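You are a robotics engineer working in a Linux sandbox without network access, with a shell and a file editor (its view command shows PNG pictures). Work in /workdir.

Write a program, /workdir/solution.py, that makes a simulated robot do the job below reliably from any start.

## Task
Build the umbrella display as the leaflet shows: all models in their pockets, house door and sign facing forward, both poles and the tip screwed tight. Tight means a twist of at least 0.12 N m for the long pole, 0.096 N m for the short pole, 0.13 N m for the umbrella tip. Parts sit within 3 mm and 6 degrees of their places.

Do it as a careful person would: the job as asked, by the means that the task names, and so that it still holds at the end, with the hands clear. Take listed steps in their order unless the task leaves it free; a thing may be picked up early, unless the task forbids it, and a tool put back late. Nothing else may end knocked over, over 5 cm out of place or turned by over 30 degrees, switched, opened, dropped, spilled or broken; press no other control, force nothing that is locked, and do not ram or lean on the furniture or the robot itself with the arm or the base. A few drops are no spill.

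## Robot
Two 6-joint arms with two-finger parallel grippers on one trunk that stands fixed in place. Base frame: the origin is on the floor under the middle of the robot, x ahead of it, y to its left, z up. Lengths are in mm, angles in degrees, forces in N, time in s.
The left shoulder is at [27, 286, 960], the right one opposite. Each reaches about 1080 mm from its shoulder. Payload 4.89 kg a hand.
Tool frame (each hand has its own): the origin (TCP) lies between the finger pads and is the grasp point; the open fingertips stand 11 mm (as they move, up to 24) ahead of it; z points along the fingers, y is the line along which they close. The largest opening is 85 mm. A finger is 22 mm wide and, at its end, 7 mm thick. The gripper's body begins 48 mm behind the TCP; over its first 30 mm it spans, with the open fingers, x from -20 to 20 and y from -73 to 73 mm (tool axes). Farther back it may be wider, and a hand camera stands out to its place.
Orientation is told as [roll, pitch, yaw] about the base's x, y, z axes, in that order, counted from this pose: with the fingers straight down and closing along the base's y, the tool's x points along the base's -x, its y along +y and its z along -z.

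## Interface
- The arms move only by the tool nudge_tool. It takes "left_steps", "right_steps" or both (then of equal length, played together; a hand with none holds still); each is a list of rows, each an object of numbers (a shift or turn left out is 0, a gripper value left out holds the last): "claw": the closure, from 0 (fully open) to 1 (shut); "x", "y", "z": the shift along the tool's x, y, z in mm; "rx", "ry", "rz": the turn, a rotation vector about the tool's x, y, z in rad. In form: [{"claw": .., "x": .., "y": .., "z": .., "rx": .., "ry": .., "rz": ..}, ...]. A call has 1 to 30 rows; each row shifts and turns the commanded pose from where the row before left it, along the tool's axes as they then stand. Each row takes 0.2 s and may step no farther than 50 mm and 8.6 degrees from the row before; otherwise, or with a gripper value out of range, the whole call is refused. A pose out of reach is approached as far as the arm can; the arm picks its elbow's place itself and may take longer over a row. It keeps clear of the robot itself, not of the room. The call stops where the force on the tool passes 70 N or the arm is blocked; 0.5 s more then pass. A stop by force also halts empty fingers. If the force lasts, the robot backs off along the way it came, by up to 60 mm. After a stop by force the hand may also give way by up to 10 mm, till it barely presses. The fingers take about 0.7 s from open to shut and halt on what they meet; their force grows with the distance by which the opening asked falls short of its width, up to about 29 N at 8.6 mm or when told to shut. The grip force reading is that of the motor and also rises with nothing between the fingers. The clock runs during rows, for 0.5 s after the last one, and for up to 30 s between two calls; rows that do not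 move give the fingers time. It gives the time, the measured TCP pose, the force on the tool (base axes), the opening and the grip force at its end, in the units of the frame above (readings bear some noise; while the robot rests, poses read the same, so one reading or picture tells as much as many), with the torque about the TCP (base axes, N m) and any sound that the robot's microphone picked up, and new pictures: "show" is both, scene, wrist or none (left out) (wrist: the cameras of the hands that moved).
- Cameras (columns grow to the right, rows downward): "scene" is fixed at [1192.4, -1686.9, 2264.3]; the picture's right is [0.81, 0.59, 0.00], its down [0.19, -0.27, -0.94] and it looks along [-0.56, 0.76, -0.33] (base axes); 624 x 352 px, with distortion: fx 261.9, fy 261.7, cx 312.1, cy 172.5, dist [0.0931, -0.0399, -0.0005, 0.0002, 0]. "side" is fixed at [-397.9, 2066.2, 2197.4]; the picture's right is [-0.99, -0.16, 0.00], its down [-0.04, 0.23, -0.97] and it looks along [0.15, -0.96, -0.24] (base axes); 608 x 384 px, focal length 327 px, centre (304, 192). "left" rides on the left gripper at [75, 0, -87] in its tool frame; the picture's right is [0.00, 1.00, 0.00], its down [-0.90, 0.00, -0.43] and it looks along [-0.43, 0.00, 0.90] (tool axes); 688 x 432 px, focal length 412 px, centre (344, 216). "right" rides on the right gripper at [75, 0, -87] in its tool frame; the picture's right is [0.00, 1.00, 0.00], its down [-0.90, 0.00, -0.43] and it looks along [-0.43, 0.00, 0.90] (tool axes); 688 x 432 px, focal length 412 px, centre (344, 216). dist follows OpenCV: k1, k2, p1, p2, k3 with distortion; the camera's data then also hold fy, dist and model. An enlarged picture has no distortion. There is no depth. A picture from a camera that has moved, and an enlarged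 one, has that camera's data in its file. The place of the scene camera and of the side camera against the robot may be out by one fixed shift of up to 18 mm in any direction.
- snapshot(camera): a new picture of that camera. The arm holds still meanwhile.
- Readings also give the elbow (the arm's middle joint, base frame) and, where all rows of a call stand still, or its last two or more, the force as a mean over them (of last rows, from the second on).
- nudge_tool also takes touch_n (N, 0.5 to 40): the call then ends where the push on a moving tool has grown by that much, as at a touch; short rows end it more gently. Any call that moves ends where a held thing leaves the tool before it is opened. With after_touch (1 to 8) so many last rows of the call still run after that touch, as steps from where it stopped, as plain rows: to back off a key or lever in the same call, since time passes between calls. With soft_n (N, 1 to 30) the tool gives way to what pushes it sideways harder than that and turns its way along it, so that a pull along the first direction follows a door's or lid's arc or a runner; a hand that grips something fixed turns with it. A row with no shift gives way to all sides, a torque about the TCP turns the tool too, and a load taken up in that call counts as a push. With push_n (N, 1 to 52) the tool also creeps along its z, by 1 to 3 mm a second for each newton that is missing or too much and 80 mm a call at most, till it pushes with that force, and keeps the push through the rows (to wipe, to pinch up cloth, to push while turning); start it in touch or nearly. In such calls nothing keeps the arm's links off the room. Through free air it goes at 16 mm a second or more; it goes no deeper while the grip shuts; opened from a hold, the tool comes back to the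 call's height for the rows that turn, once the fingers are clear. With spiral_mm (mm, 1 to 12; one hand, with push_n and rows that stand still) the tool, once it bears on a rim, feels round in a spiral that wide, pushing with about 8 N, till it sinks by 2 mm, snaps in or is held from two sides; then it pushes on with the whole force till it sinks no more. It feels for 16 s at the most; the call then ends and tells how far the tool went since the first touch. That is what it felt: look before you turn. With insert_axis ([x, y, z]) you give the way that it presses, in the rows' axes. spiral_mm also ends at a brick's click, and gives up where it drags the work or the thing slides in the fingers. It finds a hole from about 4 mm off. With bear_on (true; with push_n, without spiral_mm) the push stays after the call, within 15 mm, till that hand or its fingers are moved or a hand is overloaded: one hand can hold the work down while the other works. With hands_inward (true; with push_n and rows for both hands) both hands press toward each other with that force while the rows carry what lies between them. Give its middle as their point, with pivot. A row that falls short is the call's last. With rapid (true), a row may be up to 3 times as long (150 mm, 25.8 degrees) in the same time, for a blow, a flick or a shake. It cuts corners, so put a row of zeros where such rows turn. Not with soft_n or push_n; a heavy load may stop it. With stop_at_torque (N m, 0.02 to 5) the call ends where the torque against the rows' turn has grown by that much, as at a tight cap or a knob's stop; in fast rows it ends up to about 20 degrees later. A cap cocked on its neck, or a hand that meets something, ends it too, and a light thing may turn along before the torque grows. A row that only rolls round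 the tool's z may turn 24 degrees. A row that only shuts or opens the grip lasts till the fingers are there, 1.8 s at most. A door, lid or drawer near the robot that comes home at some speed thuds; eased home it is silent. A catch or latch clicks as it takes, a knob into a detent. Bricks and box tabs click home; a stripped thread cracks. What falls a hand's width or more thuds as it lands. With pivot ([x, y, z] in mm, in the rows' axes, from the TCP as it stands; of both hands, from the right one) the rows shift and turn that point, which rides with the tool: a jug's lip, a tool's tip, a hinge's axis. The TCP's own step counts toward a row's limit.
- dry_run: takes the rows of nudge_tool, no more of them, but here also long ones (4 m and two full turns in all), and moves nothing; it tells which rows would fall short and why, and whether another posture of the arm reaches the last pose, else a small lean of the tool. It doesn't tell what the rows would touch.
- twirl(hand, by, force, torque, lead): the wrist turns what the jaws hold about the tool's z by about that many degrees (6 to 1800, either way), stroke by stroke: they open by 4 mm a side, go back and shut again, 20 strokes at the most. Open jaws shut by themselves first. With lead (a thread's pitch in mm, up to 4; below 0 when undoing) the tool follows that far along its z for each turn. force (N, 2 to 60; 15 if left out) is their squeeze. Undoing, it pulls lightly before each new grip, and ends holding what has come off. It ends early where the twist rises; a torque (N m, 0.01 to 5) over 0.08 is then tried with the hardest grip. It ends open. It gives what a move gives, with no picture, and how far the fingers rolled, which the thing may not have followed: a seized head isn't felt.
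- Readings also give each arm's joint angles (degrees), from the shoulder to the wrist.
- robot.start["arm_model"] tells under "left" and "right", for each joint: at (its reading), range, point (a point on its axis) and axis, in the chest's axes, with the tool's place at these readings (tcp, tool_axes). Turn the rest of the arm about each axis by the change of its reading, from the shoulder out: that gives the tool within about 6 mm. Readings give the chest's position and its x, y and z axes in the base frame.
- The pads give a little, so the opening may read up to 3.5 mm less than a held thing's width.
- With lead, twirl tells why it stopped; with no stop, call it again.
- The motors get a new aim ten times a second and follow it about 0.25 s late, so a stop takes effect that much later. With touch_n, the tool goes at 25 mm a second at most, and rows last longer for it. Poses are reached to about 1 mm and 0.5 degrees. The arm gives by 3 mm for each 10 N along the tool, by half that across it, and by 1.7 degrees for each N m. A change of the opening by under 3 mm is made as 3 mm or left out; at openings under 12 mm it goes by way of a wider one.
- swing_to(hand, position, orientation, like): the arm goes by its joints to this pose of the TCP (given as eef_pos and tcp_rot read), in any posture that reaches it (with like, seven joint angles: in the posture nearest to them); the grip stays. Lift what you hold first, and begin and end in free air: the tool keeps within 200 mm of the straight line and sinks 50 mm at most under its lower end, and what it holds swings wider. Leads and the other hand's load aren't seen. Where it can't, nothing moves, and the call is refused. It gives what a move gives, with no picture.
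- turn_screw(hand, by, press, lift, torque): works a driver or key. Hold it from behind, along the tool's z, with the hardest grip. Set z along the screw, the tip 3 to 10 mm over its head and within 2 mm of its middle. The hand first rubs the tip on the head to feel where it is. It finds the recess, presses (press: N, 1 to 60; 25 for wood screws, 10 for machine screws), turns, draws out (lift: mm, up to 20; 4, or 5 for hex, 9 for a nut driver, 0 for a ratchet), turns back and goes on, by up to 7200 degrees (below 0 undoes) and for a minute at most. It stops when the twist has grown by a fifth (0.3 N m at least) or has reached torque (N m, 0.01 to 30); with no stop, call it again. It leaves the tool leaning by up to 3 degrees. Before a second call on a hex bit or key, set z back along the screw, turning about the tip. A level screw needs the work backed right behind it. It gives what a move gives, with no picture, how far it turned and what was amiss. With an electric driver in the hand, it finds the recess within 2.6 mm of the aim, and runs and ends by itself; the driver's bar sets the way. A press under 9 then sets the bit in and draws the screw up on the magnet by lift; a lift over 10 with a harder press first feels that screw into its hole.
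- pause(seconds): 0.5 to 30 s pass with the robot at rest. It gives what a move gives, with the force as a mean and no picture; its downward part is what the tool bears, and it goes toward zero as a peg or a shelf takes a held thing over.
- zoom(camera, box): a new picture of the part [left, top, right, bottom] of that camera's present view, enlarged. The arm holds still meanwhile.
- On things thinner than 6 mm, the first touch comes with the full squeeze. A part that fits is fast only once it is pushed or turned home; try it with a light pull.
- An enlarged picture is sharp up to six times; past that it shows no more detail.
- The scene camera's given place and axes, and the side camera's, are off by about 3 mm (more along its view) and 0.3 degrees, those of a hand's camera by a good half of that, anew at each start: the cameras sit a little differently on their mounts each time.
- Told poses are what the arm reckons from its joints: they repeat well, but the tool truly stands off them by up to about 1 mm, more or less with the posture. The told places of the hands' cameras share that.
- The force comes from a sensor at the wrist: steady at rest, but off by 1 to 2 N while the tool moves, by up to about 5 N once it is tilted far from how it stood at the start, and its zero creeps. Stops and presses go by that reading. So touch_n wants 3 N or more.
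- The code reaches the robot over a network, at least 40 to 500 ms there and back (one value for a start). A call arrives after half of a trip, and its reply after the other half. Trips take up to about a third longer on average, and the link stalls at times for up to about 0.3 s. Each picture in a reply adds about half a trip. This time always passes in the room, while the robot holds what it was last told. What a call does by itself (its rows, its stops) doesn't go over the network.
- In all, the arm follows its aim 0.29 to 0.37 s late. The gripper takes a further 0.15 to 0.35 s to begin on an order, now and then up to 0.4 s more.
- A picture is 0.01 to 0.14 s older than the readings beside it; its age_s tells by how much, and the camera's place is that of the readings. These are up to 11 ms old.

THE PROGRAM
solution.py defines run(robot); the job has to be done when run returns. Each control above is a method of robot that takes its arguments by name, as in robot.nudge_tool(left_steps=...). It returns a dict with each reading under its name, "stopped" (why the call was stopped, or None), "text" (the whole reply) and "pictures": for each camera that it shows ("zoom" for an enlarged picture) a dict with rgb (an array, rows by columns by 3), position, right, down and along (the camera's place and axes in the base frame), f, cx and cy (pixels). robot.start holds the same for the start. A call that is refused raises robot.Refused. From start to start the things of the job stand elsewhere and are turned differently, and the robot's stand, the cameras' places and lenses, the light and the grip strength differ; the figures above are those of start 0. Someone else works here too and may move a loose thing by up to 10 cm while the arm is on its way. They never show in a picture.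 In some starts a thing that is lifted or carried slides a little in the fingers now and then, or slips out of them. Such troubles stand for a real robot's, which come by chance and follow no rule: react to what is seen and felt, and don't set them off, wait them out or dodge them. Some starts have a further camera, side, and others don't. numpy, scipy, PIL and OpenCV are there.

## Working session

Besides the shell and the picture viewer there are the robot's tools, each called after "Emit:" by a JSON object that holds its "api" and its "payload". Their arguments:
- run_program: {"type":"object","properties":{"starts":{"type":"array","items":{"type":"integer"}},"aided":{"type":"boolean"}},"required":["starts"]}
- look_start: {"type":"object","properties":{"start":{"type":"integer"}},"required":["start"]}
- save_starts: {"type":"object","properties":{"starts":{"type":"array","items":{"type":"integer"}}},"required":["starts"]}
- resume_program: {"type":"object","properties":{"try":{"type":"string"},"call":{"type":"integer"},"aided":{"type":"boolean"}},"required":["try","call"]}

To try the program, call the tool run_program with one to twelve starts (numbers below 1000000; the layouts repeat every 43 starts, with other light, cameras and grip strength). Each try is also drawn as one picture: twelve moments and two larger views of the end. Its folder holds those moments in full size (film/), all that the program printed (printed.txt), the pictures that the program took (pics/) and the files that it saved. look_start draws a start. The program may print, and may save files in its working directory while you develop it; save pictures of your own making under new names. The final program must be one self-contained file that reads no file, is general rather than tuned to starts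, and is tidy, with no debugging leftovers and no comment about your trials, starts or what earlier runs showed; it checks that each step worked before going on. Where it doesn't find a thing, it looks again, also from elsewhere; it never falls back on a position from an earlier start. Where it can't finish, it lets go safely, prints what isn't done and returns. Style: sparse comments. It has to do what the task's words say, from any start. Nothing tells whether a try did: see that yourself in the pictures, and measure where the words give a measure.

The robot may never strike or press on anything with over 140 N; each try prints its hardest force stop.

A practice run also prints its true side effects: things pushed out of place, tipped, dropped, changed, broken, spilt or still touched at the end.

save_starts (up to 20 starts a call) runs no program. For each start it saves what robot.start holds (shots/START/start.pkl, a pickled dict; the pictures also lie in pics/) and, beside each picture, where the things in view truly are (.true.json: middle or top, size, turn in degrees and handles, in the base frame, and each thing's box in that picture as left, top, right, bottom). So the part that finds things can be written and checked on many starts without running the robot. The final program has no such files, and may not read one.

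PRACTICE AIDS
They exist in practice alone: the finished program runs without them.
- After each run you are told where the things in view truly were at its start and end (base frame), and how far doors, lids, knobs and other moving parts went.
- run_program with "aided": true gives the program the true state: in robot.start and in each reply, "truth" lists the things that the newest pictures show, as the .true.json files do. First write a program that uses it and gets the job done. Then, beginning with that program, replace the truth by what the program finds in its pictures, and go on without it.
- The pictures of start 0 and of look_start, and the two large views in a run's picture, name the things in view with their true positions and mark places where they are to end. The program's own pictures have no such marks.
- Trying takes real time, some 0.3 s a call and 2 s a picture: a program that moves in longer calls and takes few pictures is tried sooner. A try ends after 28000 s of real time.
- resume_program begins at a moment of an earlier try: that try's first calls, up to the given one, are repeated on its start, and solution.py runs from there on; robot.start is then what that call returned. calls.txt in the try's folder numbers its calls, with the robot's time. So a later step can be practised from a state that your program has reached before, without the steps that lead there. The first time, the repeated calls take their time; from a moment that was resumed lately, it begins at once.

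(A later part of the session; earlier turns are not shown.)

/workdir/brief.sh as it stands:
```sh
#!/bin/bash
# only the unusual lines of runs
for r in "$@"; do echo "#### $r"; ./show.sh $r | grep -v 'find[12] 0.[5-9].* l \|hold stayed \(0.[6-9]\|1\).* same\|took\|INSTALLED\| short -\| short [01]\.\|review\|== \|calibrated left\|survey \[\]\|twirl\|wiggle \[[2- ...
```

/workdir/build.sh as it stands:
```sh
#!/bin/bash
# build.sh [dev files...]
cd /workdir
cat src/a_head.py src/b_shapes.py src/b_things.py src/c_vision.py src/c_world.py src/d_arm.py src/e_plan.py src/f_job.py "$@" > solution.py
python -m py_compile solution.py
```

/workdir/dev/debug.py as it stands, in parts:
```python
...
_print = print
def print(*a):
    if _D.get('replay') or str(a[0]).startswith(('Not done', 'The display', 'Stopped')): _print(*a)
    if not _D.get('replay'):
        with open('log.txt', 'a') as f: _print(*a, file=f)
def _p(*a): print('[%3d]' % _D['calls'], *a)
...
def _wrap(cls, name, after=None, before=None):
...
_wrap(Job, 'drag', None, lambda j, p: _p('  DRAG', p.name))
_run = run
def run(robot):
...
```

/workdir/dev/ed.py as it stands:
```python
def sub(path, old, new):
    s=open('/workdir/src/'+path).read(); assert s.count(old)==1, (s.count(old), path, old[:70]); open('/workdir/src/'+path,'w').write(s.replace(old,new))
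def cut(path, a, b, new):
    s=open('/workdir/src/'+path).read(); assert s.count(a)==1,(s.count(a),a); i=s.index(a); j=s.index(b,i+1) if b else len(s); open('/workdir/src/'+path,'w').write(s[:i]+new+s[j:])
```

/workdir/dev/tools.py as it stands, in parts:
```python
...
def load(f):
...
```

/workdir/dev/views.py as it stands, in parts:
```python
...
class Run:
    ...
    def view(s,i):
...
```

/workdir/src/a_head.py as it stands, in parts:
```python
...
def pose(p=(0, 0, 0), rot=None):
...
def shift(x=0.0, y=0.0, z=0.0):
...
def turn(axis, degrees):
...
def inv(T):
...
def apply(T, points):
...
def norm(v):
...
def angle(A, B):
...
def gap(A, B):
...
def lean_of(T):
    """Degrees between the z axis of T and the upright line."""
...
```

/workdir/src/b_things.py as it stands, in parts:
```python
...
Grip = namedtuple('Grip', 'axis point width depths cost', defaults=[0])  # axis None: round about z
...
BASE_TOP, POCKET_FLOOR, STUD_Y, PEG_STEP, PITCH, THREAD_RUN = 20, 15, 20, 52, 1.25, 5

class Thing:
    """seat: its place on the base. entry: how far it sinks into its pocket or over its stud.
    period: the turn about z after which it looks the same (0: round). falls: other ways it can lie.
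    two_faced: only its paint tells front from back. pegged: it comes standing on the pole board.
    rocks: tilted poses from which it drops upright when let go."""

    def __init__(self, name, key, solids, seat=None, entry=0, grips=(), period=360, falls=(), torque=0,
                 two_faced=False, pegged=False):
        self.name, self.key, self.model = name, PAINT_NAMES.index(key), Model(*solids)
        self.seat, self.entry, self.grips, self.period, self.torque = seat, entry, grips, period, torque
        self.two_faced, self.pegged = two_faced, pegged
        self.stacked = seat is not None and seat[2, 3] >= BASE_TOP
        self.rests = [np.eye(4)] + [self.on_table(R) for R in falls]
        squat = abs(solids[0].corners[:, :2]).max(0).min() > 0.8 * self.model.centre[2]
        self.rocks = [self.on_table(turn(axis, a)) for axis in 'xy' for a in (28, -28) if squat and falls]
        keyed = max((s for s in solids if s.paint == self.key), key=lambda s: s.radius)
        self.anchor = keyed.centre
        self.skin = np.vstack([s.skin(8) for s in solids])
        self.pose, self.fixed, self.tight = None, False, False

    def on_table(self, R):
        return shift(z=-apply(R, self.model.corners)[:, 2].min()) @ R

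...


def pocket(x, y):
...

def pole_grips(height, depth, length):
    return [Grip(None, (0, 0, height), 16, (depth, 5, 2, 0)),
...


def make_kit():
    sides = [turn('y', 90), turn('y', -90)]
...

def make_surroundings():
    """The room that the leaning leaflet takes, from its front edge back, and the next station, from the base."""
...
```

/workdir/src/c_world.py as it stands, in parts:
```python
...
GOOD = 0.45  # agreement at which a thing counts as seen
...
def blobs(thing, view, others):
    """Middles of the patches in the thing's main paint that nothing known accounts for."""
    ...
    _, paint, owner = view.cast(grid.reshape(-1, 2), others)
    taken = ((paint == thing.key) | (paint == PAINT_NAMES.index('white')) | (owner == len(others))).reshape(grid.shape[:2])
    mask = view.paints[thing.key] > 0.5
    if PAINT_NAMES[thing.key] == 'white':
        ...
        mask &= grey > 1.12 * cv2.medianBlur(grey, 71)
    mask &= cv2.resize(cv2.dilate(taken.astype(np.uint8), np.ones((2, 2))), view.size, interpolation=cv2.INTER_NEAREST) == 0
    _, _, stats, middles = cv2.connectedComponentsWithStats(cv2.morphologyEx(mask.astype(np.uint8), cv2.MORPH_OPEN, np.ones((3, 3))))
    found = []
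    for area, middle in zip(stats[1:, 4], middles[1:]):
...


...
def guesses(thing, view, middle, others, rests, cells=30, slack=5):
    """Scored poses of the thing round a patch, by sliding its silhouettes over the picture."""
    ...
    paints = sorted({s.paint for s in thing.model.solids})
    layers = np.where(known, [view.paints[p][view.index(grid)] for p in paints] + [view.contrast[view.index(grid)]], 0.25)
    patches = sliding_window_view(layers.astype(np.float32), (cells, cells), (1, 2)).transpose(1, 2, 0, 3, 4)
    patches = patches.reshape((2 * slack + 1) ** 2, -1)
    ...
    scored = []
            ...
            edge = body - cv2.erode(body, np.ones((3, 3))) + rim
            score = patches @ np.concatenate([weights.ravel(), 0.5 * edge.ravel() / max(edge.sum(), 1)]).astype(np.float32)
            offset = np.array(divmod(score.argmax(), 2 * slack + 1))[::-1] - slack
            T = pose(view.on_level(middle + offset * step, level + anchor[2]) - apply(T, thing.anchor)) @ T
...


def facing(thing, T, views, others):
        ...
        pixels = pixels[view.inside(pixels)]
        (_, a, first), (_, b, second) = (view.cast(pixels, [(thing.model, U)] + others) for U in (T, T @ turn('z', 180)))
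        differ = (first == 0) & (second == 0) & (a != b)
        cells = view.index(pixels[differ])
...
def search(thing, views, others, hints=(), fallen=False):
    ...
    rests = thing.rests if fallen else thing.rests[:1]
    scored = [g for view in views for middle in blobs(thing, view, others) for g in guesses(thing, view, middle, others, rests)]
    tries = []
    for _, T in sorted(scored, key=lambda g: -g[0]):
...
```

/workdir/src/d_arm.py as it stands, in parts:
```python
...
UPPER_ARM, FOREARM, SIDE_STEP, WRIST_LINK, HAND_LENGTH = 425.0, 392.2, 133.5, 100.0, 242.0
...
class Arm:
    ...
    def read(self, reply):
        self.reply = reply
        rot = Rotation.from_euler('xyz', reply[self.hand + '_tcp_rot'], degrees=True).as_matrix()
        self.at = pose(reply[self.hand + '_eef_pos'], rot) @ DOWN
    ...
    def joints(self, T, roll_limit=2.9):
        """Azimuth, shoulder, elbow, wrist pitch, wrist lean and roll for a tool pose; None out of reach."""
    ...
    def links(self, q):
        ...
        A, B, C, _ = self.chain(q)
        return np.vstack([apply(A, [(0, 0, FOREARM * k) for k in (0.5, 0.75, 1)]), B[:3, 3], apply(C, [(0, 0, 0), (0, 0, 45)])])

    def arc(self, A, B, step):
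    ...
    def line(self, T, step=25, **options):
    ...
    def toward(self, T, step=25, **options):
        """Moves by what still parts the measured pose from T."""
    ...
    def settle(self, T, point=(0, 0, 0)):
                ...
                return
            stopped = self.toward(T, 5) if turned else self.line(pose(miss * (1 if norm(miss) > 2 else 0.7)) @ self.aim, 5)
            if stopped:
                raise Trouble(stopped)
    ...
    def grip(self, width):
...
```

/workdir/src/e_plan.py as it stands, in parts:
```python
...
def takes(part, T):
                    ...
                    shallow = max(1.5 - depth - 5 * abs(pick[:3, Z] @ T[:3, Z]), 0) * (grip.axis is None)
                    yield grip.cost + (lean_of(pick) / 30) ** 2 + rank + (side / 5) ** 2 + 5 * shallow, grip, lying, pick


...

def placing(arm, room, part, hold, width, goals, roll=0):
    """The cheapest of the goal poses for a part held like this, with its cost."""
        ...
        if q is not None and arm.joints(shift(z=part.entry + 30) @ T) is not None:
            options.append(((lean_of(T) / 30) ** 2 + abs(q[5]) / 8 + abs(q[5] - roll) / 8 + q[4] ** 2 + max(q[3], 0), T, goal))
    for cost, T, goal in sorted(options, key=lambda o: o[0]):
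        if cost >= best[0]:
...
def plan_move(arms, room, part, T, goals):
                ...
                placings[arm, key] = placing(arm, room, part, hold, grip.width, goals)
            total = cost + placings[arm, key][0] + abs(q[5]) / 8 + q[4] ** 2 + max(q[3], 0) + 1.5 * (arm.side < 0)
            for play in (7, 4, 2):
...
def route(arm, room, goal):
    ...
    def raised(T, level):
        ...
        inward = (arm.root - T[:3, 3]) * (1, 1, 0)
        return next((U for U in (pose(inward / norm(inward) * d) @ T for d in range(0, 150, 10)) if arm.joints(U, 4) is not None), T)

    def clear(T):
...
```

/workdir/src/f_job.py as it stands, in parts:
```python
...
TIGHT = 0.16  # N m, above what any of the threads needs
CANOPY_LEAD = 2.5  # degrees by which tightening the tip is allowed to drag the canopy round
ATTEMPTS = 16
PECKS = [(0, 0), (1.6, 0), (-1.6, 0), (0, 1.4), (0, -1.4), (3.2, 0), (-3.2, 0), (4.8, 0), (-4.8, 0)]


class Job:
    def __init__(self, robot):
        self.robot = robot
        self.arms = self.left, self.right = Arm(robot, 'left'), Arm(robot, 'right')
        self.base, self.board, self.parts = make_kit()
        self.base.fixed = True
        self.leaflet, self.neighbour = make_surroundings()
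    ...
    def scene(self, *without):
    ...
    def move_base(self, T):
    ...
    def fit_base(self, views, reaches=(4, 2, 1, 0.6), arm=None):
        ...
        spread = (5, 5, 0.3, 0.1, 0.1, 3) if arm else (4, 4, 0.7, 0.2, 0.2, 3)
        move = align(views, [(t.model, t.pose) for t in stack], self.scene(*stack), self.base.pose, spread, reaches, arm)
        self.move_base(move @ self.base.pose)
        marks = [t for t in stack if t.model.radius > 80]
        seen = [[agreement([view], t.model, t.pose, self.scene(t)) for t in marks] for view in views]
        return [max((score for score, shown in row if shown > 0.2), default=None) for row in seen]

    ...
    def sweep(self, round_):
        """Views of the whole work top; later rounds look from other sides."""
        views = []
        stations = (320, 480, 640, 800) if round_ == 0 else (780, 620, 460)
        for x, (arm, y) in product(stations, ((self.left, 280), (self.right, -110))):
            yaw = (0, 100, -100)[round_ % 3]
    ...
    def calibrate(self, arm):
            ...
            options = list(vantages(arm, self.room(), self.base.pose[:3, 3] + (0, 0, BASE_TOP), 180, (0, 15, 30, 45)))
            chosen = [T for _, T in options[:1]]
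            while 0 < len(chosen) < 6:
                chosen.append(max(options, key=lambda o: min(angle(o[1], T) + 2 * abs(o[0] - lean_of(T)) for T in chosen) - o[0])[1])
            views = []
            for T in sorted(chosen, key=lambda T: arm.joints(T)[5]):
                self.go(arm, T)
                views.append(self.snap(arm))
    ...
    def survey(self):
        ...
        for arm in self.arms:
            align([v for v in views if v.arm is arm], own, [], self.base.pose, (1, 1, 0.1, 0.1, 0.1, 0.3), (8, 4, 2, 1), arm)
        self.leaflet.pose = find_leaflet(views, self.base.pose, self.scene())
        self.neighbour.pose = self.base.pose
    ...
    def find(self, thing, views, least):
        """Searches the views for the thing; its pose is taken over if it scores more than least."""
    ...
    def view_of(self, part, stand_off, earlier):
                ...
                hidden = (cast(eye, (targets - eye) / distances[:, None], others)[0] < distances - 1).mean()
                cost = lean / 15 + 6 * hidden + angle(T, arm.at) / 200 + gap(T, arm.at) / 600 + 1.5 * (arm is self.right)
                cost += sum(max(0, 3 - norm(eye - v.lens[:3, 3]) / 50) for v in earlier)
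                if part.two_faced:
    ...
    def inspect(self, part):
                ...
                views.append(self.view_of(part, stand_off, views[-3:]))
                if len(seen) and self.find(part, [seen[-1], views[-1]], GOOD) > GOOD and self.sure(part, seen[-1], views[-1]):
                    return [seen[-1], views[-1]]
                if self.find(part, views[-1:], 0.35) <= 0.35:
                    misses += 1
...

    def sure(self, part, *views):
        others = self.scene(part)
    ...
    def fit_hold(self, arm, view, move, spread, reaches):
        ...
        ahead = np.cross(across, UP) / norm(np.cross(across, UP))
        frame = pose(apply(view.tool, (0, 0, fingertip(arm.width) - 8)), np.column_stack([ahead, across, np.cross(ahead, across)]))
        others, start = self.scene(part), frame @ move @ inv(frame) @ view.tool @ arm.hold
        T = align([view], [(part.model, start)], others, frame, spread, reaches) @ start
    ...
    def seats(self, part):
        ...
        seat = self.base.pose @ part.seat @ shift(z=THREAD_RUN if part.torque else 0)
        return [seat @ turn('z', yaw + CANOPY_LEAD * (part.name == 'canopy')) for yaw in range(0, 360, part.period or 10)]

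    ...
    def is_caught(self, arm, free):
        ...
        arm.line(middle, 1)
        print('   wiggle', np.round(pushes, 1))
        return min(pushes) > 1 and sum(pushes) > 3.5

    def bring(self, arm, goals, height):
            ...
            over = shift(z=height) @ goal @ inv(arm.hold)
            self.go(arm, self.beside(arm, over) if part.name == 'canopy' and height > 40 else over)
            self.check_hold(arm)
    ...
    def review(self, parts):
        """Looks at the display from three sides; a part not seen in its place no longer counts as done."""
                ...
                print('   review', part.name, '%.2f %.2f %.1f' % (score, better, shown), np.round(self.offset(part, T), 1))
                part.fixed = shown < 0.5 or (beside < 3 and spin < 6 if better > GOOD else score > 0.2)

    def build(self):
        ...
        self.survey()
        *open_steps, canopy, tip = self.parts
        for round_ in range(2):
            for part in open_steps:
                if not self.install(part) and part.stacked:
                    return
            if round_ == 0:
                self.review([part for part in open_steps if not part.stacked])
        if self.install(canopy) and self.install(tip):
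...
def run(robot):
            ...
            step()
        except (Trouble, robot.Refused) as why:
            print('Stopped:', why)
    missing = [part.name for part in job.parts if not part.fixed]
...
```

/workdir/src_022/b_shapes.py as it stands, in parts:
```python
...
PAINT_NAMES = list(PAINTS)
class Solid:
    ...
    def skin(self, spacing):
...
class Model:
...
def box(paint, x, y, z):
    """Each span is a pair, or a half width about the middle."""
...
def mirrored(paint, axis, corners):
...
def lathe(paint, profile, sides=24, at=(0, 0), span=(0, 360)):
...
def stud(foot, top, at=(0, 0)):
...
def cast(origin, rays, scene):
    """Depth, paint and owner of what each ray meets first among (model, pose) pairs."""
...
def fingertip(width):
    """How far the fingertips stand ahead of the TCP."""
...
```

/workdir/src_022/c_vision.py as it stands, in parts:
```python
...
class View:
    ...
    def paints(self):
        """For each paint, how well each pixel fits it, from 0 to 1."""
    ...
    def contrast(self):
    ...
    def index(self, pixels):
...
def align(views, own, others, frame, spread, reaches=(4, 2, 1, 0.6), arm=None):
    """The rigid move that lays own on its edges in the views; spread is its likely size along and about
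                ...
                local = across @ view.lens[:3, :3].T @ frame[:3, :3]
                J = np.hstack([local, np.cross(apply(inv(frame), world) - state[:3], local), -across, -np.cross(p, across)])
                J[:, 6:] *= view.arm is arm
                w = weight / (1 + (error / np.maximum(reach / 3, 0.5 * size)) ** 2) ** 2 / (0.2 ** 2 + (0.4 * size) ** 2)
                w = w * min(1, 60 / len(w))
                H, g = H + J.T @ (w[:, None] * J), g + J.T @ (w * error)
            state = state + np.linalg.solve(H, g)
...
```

```bash
cd /workdir && cp -r src src_025 && awk 'length > 120 {print FILENAME":"FNR": "length}' src/*.py; grep -h 'sound' runs/02[35]_*/log.txt | sed 's/.*sound//' | sort | uniq -c; python - <<'E'
import pickle
f=open('/workdir/runs/025_start48/replies.pkl','rb')
try:
    while True:
        k,kw,o=pickle.load(f)
        if k=='twirl': print(kw, '|', o['stopped'], '|', o['text'][:330].replace('\n',' '))
except EOFError: pass
E
python -c "import pyflakes" ; python -c "import pycodestyle"
```

```text
src/b_things.py:80: 121
src/b_things.py:84: 127
src/b_things.py:91: 127
src/b_things.py:99: 127
src/b_things.py:102: 130
src/b_things.py:105: 163
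src/c_vision.py:157: 124
src/c_vision.py:159: 121
src/c_world.py:13: 123
src/c_world.py:18: 124
src/c_world.py:19: 133
src/c_world.py:48: 122
src/c_world.py:66: 123
src/c_world.py:79: 121
src/c_world.py:120: 128
src/d_arm.py:62: 128
src/d_arm.py:113: 123
src/e_plan.py:37: 121
src/e_plan.py:62: 127
src/e_plan.py:127: 133
src/f_job.py:109: 121
src/f_job.py:145: 133
src/f_job.py:179: 125
src/f_job.py:218: 121
src/f_job.py:241: 126
src/f_job.py:264: 131
src/f_job.py:310: 122
src/f_job.py:643: 123
      2  thud
{'hand': 'left', 'by': 1020, 'force': 15, 'torque': 0.22, 'lead': 1.25} | None | clock: 651.5 left_eef_pos: [789.7, 104.9, 843.9] left_tcp_rot: [0.6, -0.1, -130.2] left_wrist_force: [0.6, 0.2, -0.9] left_mean force: [0.41, 0.13, -1.08] left_wrist_torque: [0.0, 0.05, 0.0] left_grip_width: 24.9 left_grip_force: 0.0 left_joint angles: [13.5, 49.0, 0.0, 64.1, 113.5, 89.6, -116.7] left_elbow: [369.9, 337.8, 1239.
{'hand': 'left', 'by': 1020, 'force': 15, 'torque': 0.22, 'lead': 1.25} | the twist at the wrist rose to the torque asked for | clock: 704.7 left_eef_pos: [790.0, 105.1, 842.8] left_tcp_rot: [-0.1, -0.5, 14.9] left_wrist_force: [0.3, -1.2, -0.4] left_mean force: [0.49, -1.2, -0.58] left_wrist_torque: [0.19, 0.01, 0.01] left_grip_width: 24.3 left_grip_force: 0.0 left_joint angles: [13.7, 49.1, 0.0, 64.0, 113.7, 90.2, 28.6] left_elbow: [371.0, 336.9, 1238.
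{'hand': 'left', 'by': 1020, 'force': 15, 'torque': 0.21, 'lead': 1.25} | None | clock: 1054.8 left_eef_pos: [790.0, 104.9, 898.9] left_tcp_rot: [-0.1, -0.1, -129.4] left_wrist_force: [1.7, -1.0, -0.8] left_mean force: [1.67, -1.14, -0.89] left_wrist_torque: [0.18, 0.22, 0.0] left_grip_width: 24.9 left_grip_force: 0.0 left_joint angles: [13.6, 46.5, 0.0, 60.0, 106.4, 90.0, -115.7] left_elbow: [357.8, 340.0, 
{'hand': 'left', 'by': 1020, 'force': 15, 'torque': 0.21, 'lead': 1.25} | it turns too hard, or the strokes slip, at about 0.20 N m | clock: 1102.6 left_eef_pos: [789.8, 105.7, 897.8] left_tcp_rot: [-0.3, -0.5, -49.3] left_wrist_force: [1.7, -1.4, -0.6] left_mean force: [1.67, -1.24, -0.24] left_wrist_torque: [0.21, 0.22, -0.01] left_grip_width: 24.3 left_grip_force: 0.0 left_joint angles: [13.4, 46.2, 0.0, 60.7, 107.2, 89.5, -35.9] left_elbow: [357.2, 341.9, 
{'hand': 'left', 'by': 1020, 'force': 15, 'torque': 0.18, 'lead': 1.25} | None | clock: 1590.9 left_eef_pos: [790.5, 105.1, 936.8] left_tcp_rot: [-0.7, -0.8, -130.4] left_wrist_force: [1.7, 0.4, -1.0] left_mean force: [1.59, 0.25, -1.28] left_wrist_torque: [-0.04, 0.23, 0.01] left_grip_width: 27.9 left_grip_force: 0.1 left_joint angles: [13.5, 45.6, 0.0, 55.7, 100.2, 89.6, -116.9] left_elbow: [354.1, 341.8, 
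{'hand': 'left', 'by': 1020, 'force': 15, 'torque': 0.18, 'lead': 1.25} | the twist at the wrist rose to the torque asked for | clock: 1636.7 left_eef_pos: [790.1, 105.3, 935.0] left_tcp_rot: [-0.4, 1.5, -5.1] left_wrist_force: [1.9, 0.0, -1.8] left_mean force: [1.82, 0.14, -1.68] left_wrist_torque: [0.04, 0.27, 0.03] left_grip_width: 27.3 left_grip_force: 0.1 left_joint angles: [13.4, 45.8, 0.0, 55.5, 99.9, 89.4, 8.3] left_elbow: [355.0, 341.9, 1256.1] Traceback (most recent call last):
  File "<string>", line 1, in <module>
    import pyflakes
ModuleNotFoundError: No module named 'pyflakes'
Traceback (most recent call last):
  File "<string>", line 1, in <module>
    import pycodestyle
ModuleNotFoundError: No module named 'pycodestyle'
```

```bash
cd /workdir && cat > /tmp/e1.py <<'E'
exec(open('/workdir/dev/ed.py').read())

# ---- b_things
cut('b_things.py', "class Thing:", "    def on_table(self, R):", '''class Thing:
    """key: the paint by which it is sought. seat: its place on the base. period: the turn about z after which it
    looks the same (0: round). entry: how far it sinks into its pocket or over its stud. falls: other ways it can lie.
    torque: the twist to ask for on its thread. lead: degrees by which a later step drags it round.
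    two_faced: only its paint tells front from back. pegged: it comes standing on the pole board."""

    def __init__(self, name, key, solids, seat=None, period=360, entry=0, grips=(), falls=(), torque=0, lead=0,
                 two_faced=False, pegged=False):
        self.name, self.key, self.model = name, PAINT_NAMES.index(key), Model(*solids)
        self.seat, self.period, self.entry, self.grips = seat, period, entry, grips
        self.torque, self.lead, self.two_faced, self.pegged = torque, lead, two_faced, pegged
        self.stacked = seat is not None and seat[2, 3] >= BASE_TOP
        self.wide = self.model.radius > 80
        self.rests = [np.eye(4)] + [self.on_table(R) for R in falls]
        # A squat thing that is let go in one of these tilted poses drops upright.
        squat = abs(solids[0].corners[:, :2]).max(0).min() > 0.8 * self.model.centre[2]
        self.rocks = [self.on_table(turn(axis, a)) for axis in 'xy' for a in (28, -28) if squat and falls]
        self.anchor = max((s for s in solids if s.paint == self.key), key=lambda s: s.radius).centre
        self.skin = np.vstack([s.skin(8) for s in solids])
        self.pose, self.fixed, self.tight = None, False, False

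''')
cut('b_things.py', "def make_kit():", "def make_surroundings():", '''def make_base():
    return Thing('base', 'green', [
        box('teal', 100, 85, (0, 19.95)), box('green', (-100, 28.3), (-6.9, 85), (19.9, 20)),
        box('sky', (28.3, 100), (-6.9, 85), (19.9, 20)), box('grey', 100, (-47.6, -6.9), (19.9, 20)),
        pocket((-77, -31.1), (11, 52.7)), pocket((37.3, 67.2), (-0.1, 67.6)), pocket(36.9, (-42.1, -9.6)),
        pocket(55.6, (-77.1, -62)), stud(BASE_TOP, 39.2, (0, STUD_Y))])


def make_board():
    pegs = [lathe('wood', [(3.6, 10), (3.6, 19)], 12, (x, 0)) for x in (-PEG_STEP, 0, PEG_STEP)]
    return Thing('pole board', 'wood', [box('wood', 75, 24.8, (0, 10)), *pegs], period=180)


def make_models():
    house = [box('green', 22.1, 20.1, (1.2, 8)), box('white', 18, 15, (8, 32.1)),
             mirrored('red', Y, [(-19.9, 17, 32.1), (19.9, 17, 32.1), (0, 17, 46.9)]),
             box('teal', 4.1, (-15.3, -14), (8, 23.9)),
             *[box('sky', x, (-15.3, -14), (17.5, 26)) for x in ((7.5, 14.6), (-14.6, -7.5))]]
    hull = [(x, y, z) for x, y in ((0, -30.4), (11.8, -5.6), (10.6, 27.9)) for z in (8, 19.3)]
    boat = [box('sky', 14, 33.1, (1.1, 8)), mirrored('orange', X, hull),
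            box('white', 7.6, (-3.7, 15.9), (19.3, 30)), box('black', 7.9, (-4, 8), (23.6, 27.6))]
    sign = [box('teal', 55.3, 7.1, (1.1, 40)), box('white', 53.5, (-7.2, -6), (7.4, 38.4))]
    body = [(x, 12.7, z) for x, z in ((-34, 11.3), (33.8, 11.3), (-34, 21.3), (33.8, 18.9), (15.7, 22))]
    car = [box('grey', 36.2, 15.1, (1.2, 8)), mirrored('blue', Y, body),
           mirrored('blue', Y, [(-24.3, 12.1, 20), (15.5, 12.1, 20), (-17.2, 11.6, 30.9), (6.1, 11.6, 30.9)]),
           mirrored('black', Y, [(12.8, 10, 23.3), (7.6, 10, 29.3), (5, 10, 26)]),
           mirrored('black', Y, [(-22.3, 10, 23.3), (-18.4, 10, 29.3), (-16, 10, 26)])]
    return [
        Thing('house', 'red', house, shift(-54, 31.9, POCKET_FLOOR), entry=5, two_faced=True,
              grips=[Grip(Y, (0, 0, 36), 34, (12, 7)), Grip(X, (0, 0, 32), 40, (12, 7), 2)],
              falls=either_way('y', 95) + either_way('x', 97) + either_way('y', 143)),
        Thing('boat', 'orange', boat, shift(52.3, 33.8, POCKET_FLOOR), entry=5,
              grips=[Grip(X, (0, 6, 26), 16, (4, 1)), Grip(X, (0, 2, 16), 23.5, (5, 2), 1),
                     Grip(Y, (0, 0, 6), 66, (3, 0), 6)],
              falls=either_way('y', 104) + [turn('x', 180)]),
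        Thing('sign', 'teal', sign, shift(0, -69.7, POCKET_FLOOR), entry=5, two_faced=True,
              grips=[Grip(Y, (0, 0, 28), 14, (12, 7)), Grip(Y, (25, 0, 25), 14, (10,), 3),
                     Grip(Y, (-25, 0, 25), 14, (10,), 3), Grip(Z, (0, 0, 20), 40, (4, 0), 6)],
              falls=either_way('x', 90) + either_way('y', 90) + [turn('x', 180)]),
        Thing('car', 'blue', car, shift(0, -25.9, POCKET_FLOOR), entry=5,
              grips=[Grip(Y, (-1, 0, 18), 26, (7, 3)), Grip(X, (0, 0, 6), 72, (3, 0), 6)],
              falls=either_way('x', 99) + [turn('x', 180)])]


def make_umbrella():
    ring = [lathe('brass', [(15.1, 0), (15.1, 10)], 32), bore(4.5, 9, 10.03), bore(4.5, -0.03, 1)]
    long_pole = [lathe('teal', [(8, 0), (8, 70)]), stud(70, 79)]
    short_pole = [lathe('white', [(8.1, 0), (8.1, 50)]), stud(50, 77)]
    dome = [(82.9, 1), (65.2, 21.2), (40.4, 36.6), (13.3, 42.2)]
    panels = [lathe('white', [(r, z + 0.2) for r, z in dome], 8, span=(a, a + 45)) for a in (45, 225)]
    canopy = [lathe('teal', dome, 8), *panels, lathe('teal', [(13, 39), (13, 57)]), bore(4.4, 50, 57.03)]
    tip = [lathe('brass', [(8.8, 0), (8.8, 12.1), (3.9, 18.1)]), lathe('brass', [(3.9, 18.1), (2.9, 30)], 16),
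           bore(4, -0.03, 1, 12)]
    rolled = [turn('y', 90)]
    return [
        Thing('foot ring', 'brass', ring, shift(0, STUD_Y, BASE_TOP), period=0, entry=19, falls=rolled,
              grips=[Grip(None, (0, 0, 5), 30, (2.5, 0))]),
        Thing('long pole', 'teal', long_pole, shift(0, STUD_Y, 30), period=0, entry=4, falls=rolled, torque=0.22,
              grips=pole_grips(58, 12, 79), pegged=True),
        Thing('short pole', 'white', short_pole, shift(0, STUD_Y, 100), period=0, entry=4, falls=rolled, torque=0.21,
              grips=pole_grips(41, 10, 77), pegged=True),
        Thing('canopy', 'teal', canopy, shift(0, STUD_Y, 111.2), period=180, entry=27, lead=2.5,
              grips=[Grip(None, (0, 0, 51), 26, (5.5, 2))]),
        Thing('tip', 'brass', tip, shift(0, STUD_Y, 168), period=0, entry=4, falls=rolled, torque=0.18,
              grips=[Grip(None, (0, 0, 7), 17.6, (4.5, 2, 0, -2.5)), Grip(None, (0, 0, 29), 8, (4,), 9),
                     Grip(Z, (0, 0, 15), 30, (4, 2), 9)])]


''')
sub('b_things.py', "def pole_grips(height", '''def bore(radius, foot, top, sides=16):
    return lathe('black', [(radius, foot), (radius, top)], sides)


def either_way(axis, degrees):
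    return [turn(axis, degrees), turn(axis, -degrees)]


def pole_grips(height''')

# ---- c_vision
sub('c_vision.py', '''                J = np.hstack([local, np.cross(apply(inv(frame), world) - state[:3], local), -across, -np.cross(p, across)])
''', '''                lever = apply(inv(frame), world) - state[:3]
                J = np.hstack([local, np.cross(lever, local), -across, -np.cross(p, across)])
''')
sub('c_vision.py', '''                w = weight / (1 + (error / np.maximum(reach / 3, 0.5 * size)) ** 2) ** 2 / (0.2 ** 2 + (0.4 * size) ** 2)
                w = w * min(1, 60 / len(w))
''', '''                w = weight / (1 + (error / np.maximum(reach / 3, 0.5 * size)) ** 2) ** 2
                w = w / (0.2 ** 2 + (0.4 * size) ** 2) * min(1, 60 / len(w))
''')

# ---- c_world
sub('c_world.py', '''    taken = ((paint == thing.key) | (paint == PAINT_NAMES.index('white')) | (owner == len(others))).reshape(grid.shape[:2])
''', '''    taken = (paint == thing.key) | (paint == PAINT_NAMES.index('white')) | (owner == len(others))
    taken = cv2.dilate(taken.reshape(grid.shape[:2]).astype(np.uint8), np.ones((2, 2)))
''')
sub('c_world.py', '''    mask &= cv2.resize(cv2.dilate(taken.astype(np.uint8), np.ones((2, 2))), view.size, interpolation=cv2.INTER_NEAREST) == 0
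    _, _, stats, middles = cv2.connectedComponentsWithStats(cv2.morphologyEx(mask.astype(np.uint8), cv2.MORPH_OPEN, np.ones((3, 3))))
''', '''    mask &= cv2.resize(taken, view.size, interpolation=cv2.INTER_NEAREST) == 0
    mask = cv2.morphologyEx(mask.astype(np.uint8), cv2.MORPH_OPEN, np.ones((3, 3)))
    _, _, stats, middles = cv2.connectedComponentsWithStats(mask)
''')
sub('c_world.py', '''    layers = np.where(known, [view.paints[p][view.index(grid)] for p in paints] + [view.contrast[view.index(grid)]], 0.25)
''', '''    cell = view.index(grid)
    layers = np.where(known, [view.paints[p][cell] for p in paints] + [view.contrast[cell]], 0.25)
''')
sub('c_world.py', '''            score = patches @ np.concatenate([weights.ravel(), 0.5 * edge.ravel() / max(edge.sum(), 1)]).astype(np.float32)
''', '''            score = patches @ np.r_[weights.ravel(), 0.5 * edge.ravel() / max(edge.sum(), 1)].astype(np.float32)
''')
sub('c_world.py', '''        (_, a, first), (_, b, second) = (view.cast(pixels, [(thing.model, U)] + others) for U in (T, T @ turn('z', 180)))
''', '''        _, a, first = view.cast(pixels, [(thing.model, T)] + others)
        _, b, second = view.cast(pixels, [(thing.model, T @ turn('z', 180))] + others)
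''')
sub('c_world.py', '''    scored = [g for view in views for middle in blobs(thing, view, others) for g in guesses(thing, view, middle, others, rests)]
''', '''    scored = [guess for view in views for middle in blobs(thing, view, others)
              for guess in guesses(thing, view, middle, others, rests)]
''')

# ---- d_arm
sub('d_arm.py', '''        return np.vstack([apply(A, [(0, 0, FOREARM * k) for k in (0.5, 0.75, 1)]), B[:3, 3], apply(C, [(0, 0, 0), (0, 0, 45)])])
''', '''        forearm = apply(A, [(0, 0, FOREARM * k) for k in (0.5, 0.75, 1)])
        return np.vstack([forearm, B[:3, 3], apply(C, [(0, 0, 0), (0, 0, 45)])])
''')
sub('d_arm.py', '''            stopped = self.toward(T, 5) if turned else self.line(pose(miss * (1 if norm(miss) > 2 else 0.7)) @ self.aim, 5)
''', '''            gain = 1 if norm(miss) > 2 else 0.7
            stopped = self.toward(T, 5) if turned else self.line(pose(miss * gain) @ self.aim, 5)
''')
sub('d_arm.py', '''        self.reply = reply
''', '')

# ---- e_plan
sub('e_plan.py', '''                    yield grip.cost + (lean_of(pick) / 30) ** 2 + rank + (side / 5) ** 2 + 5 * shallow, grip, lying, pick
''', '''                    cost = grip.cost + (lean_of(pick) / 30) ** 2 + rank + (side / 5) ** 2 + 5 * shallow
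                    yield cost, grip, lying, pick
''')
sub('e_plan.py', '''            options.append(((lean_of(T) / 30) ** 2 + abs(q[5]) / 8 + abs(q[5] - roll) / 8 + q[4] ** 2 + max(q[3], 0), T, goal))
''', '''            options.append(((lean_of(T) / 30) ** 2 + strain(q) + abs(q[5] - roll) / 8, T, goal))
''')
sub('e_plan.py', "placings[arm, key][0] + abs(q[5]) / 8 + q[4] ** 2 + max(q[3], 0) + 1.5", "placings[arm, key][0] + strain(q) + 1.5")
sub('e_plan.py', "def placing(arm", '''def strain(q):
    """The cost of a posture of the wrist."""
    return max(q[3], 0) + q[4] ** 2 + abs(q[5]) / 8


def placing(arm''')
sub('e_plan.py', '''        return next((U for U in (pose(inward / norm(inward) * d) @ T for d in range(0, 150, 10)) if arm.joints(U, 4) is not None), T)
''', '''        nearer = (pose(inward / norm(inward) * d) @ T for d in range(0, 150, 10))
        return next((U for U in nearer if arm.joints(U, 4) is not None), T)
''')

# ---- f_job
cut('f_job.py', "CANOPY_LEAD = 2.5", "\n\nclass Job:", '''ATTEMPTS = 16
PECKS = [(0, 0), (1.3, 0), (-1.3, 0), (0.6, 1.2), (-0.6, -1.2), (-0.6, 1.2), (0.6, -1.2),
         (2.6, 0), (-2.6, 0), (0, 2.3), (0, -2.3), (4, 0), (-4, 0)]  # mm along and across the line of sight
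''')
sub('f_job.py', '''        self.base, self.board, self.parts = make_kit()
''', '''        self.base, self.board = make_base(), make_board()
        self.models, self.umbrella = make_models(), make_umbrella()
        self.parts = self.models + self.umbrella
''')
sub('f_job.py', '''        move = align(views, [(t.model, t.pose) for t in stack], self.scene(*stack), self.base.pose, spread, reaches, arm)
        self.move_base(move @ self.base.pose)
        marks = [t for t in stack if t.model.radius > 80]
        seen = [[agreement([view], t.model, t.pose, self.scene(t)) for t in marks] for view in views]
''', '''        own = [(t.model, t.pose) for t in stack]
        self.move_base(align(views, own, self.scene(*stack), self.base.pose, spread, reaches, arm) @ self.base.pose)
        seen = [[agreement([view], t.model, t.pose, self.scene(t)) for t in stack if t.wide] for view in views]
''')
sub('f_job.py', '''            chosen = [T for _, T in options[:1]]
            while 0 < len(chosen) < 6:
                chosen.append(max(options, key=lambda o: min(angle(o[1], T) + 2 * abs(o[0] - lean_of(T)) for T in chosen) - o[0])[1])
            views = []
            for T in sorted(chosen, key=lambda T: arm.joints(T)[5]):
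''', '''            views = []
            for T in sorted(diverse(options, 6), key=lambda T: arm.joints(T)[5]):
''')
open('/workdir/src/e_plan.py', 'a').write('''

def diverse(options, count):
    """That many poses out of the vantages, as unlike each other as can be."""
    chosen = [T for _, T in options[:1]]

    def novelty(option):
        lean, T = option
        return min(angle(T, U) + 2 * abs(lean - lean_of(U)) for U in chosen) - lean

    while 0 < len(chosen) < count:
        chosen.append(max(options, key=novelty)[1])
    return chosen
''')
sub('f_job.py', '''            align([v for v in views if v.arm is arm], own, [], self.base.pose, (1, 1, 0.1, 0.1, 0.1, 0.3), (8, 4, 2, 1), arm)
''', '''            its_views = [v for v in views if v.arm is arm]
            align(its_views, own, [], self.base.pose, (1, 1, 0.1, 0.1, 0.1, 0.3), (8, 4, 2, 1), arm)
''')
sub('f_job.py', '''                cost = lean / 15 + 6 * hidden + angle(T, arm.at) / 200 + gap(T, arm.at) / 600 + 1.5 * (arm is self.right)
''', '''                cost = lean / 15 + 6 * hidden + angle(T, arm.at) / 200 + gap(T, arm.at) / 600 + 1.5 * (arm.side < 0)
''')
sub('f_job.py', '''                if len(seen) and self.find(part, [seen[-1], views[-1]], GOOD) > GOOD and self.sure(part, seen[-1], views[-1]):
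                    return [seen[-1], views[-1]]
''', '''                pair = [*seen[-1:], views[-1]]
                if seen and self.find(part, pair, GOOD) > GOOD and self.sure(part, pair):
                    return pair
''')
sub('f_job.py', "def sure(self, part, *views):", "def sure(self, part, views):")
sub('f_job.py', '''        frame = pose(apply(view.tool, (0, 0, fingertip(arm.width) - 8)), np.column_stack([ahead, across, np.cross(ahead, across)]))
''', '''        pads = apply(view.tool, (0, 0, fingertip(arm.width) - 8))
        frame = pose(pads, np.column_stack([ahead, across, np.cross(ahead, across)]))
''')
sub('f_job.py', "turn('z', yaw + CANOPY_LEAD * (part.name == 'canopy'))", "turn('z', yaw + part.lead)")
sub('f_job.py', "if part.name == 'canopy' and height > 40", "if part.wide and height > 40")
sub('f_job.py', "        print('   wiggle', np.round(pushes, 1))\n", "")
s = open('/workdir/src/f_job.py').read()
import re
s = re.sub(r" *print\('   (short|review)[^\n]*\n", '', s)
open('/workdir/src/f_job.py', 'w').write(s)
sub('f_job.py', '''                part.fixed = shown < 0.5 or (beside < 3 and spin < 6 if better > GOOD else score > 0.2)
''', '''                in_place = beside < 3 and min(spin, 180 - spin) < 6 if better > GOOD else score > 0.2
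                part.fixed = in_place or shown < 0.5
''')
sub('f_job.py', '''        *open_steps, canopy, tip = self.parts
        for round_ in range(2):
            for part in open_steps:
''', '''        *stem, canopy, tip = self.umbrella
        for round_ in range(2):
            for part in self.models + stem:
''')
sub('f_job.py', "self.review([part for part in open_steps if not part.stacked])", "self.review(self.models)")
E
python /tmp/e1.py && ./build.sh && awk 'length > 120 {print FILENAME":"FNR": "length}' solution.py; grep -n 'print(' solution.py; grep -n '\.reply' solution.py dev/debug.py
python - <<'E'
import sys, importlib.util, numpy as np, subprocess
subprocess.run('cd /workdir/src_025 && cat a_head.py b_shapes.py b_things.py c_vision.py c_world.py d_arm.py e_plan.py f_job.py > /tmp/old_sol.py', shell=True)
def load(p,n):
    s=importlib.util.spec_from_file_location(n,p); m=importlib.util.module_from_spec(s); s.loader.exec_module(m); return m
o=load('/tmp/old_sol.py','o'); n=load('/workdir/solution.py','n')
b,bo,ps=o.make_kit()
for A,B in zip([b,bo,*ps],[n.make_base(),n.make_board(),*n.make_models(),*n.make_umbrella()]):
    ok=[A.name==B.name, A.key==B.key, np.allclose(A.model.corners,B.model.corners), [s.paint for s in A.model.solids]==[s.paint for s in B.model.solids], A.seat is None or np.allclose(A.seat,B.seat), A.entry==B.entry, [tuple(g) for g in A.grips]==[tuple(g) for g in B.grips], A.period==B.period, A.torque==B.torque, A.two_faced==B.two_faced, A.pegged==B.pegged, np.allclose(A.rests,B.rests), np.allclose(A.rocks,B.rocks), np.allclose(A.anchor,B.anchor)]
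    print(A.name, all(ok), B.wide, B.lead)
E
```

```text
1667:                print('%s: %s' % (part.name, why))
1719:            print('Stopped:', why)
1721:    print('Not done: ' + ', '.join(missing) if missing else 'The display is built.')
base True True 0
pole board True False 0
house True False 0
boat True False 0
sign True False 0
car True False 0
foot ring True False 0
long pole True False 0
short pole True False 0
canopy True True 2.5
tip True False 0
```

```bash
cd /workdir && python - <<'E'
exec(open('/workdir/dev/ed.py').read())
sub('f_job.py', '''        except (Trouble, robot.Refused) as why:
            print('Stopped:', why)''', '''        except Exception as why:
            print('Stopped:', why)''')
s=open('dev/debug.py').read()
if "'sink'" not in s:
    s=s.replace("_run = run", "_wrap(Job, 'sink', lambda j, r, arm, part, short, free: _p('  sink', 'in' if r else 'MISS', '%.1f' % short()))\n_run = run")
    s=s.replace("def print(*a):\n", "def print(*a):\n    if str(a[0]).startswith('Stopped'): import traceback; a = (*a, traceback.format_exc())\n")
    open('dev/debug.py','w').write(s)
E
sed -i 's/grep -v .find\[12\]/grep -v '"'"'sink in\\|find[12]/' brief.sh; cat brief.sh | tail -1 | cut -c1-160; ./build.sh dev/debug.py
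```

```text
for r in "$@"; do echo "#### $r"; ./show.sh $r | grep -v 'sink in\|find[12] 0.[5-9].* l \|hold stayed \(0.[6-9]\|1\).* same\|took\|INSTALLED\| short -\| short [
```

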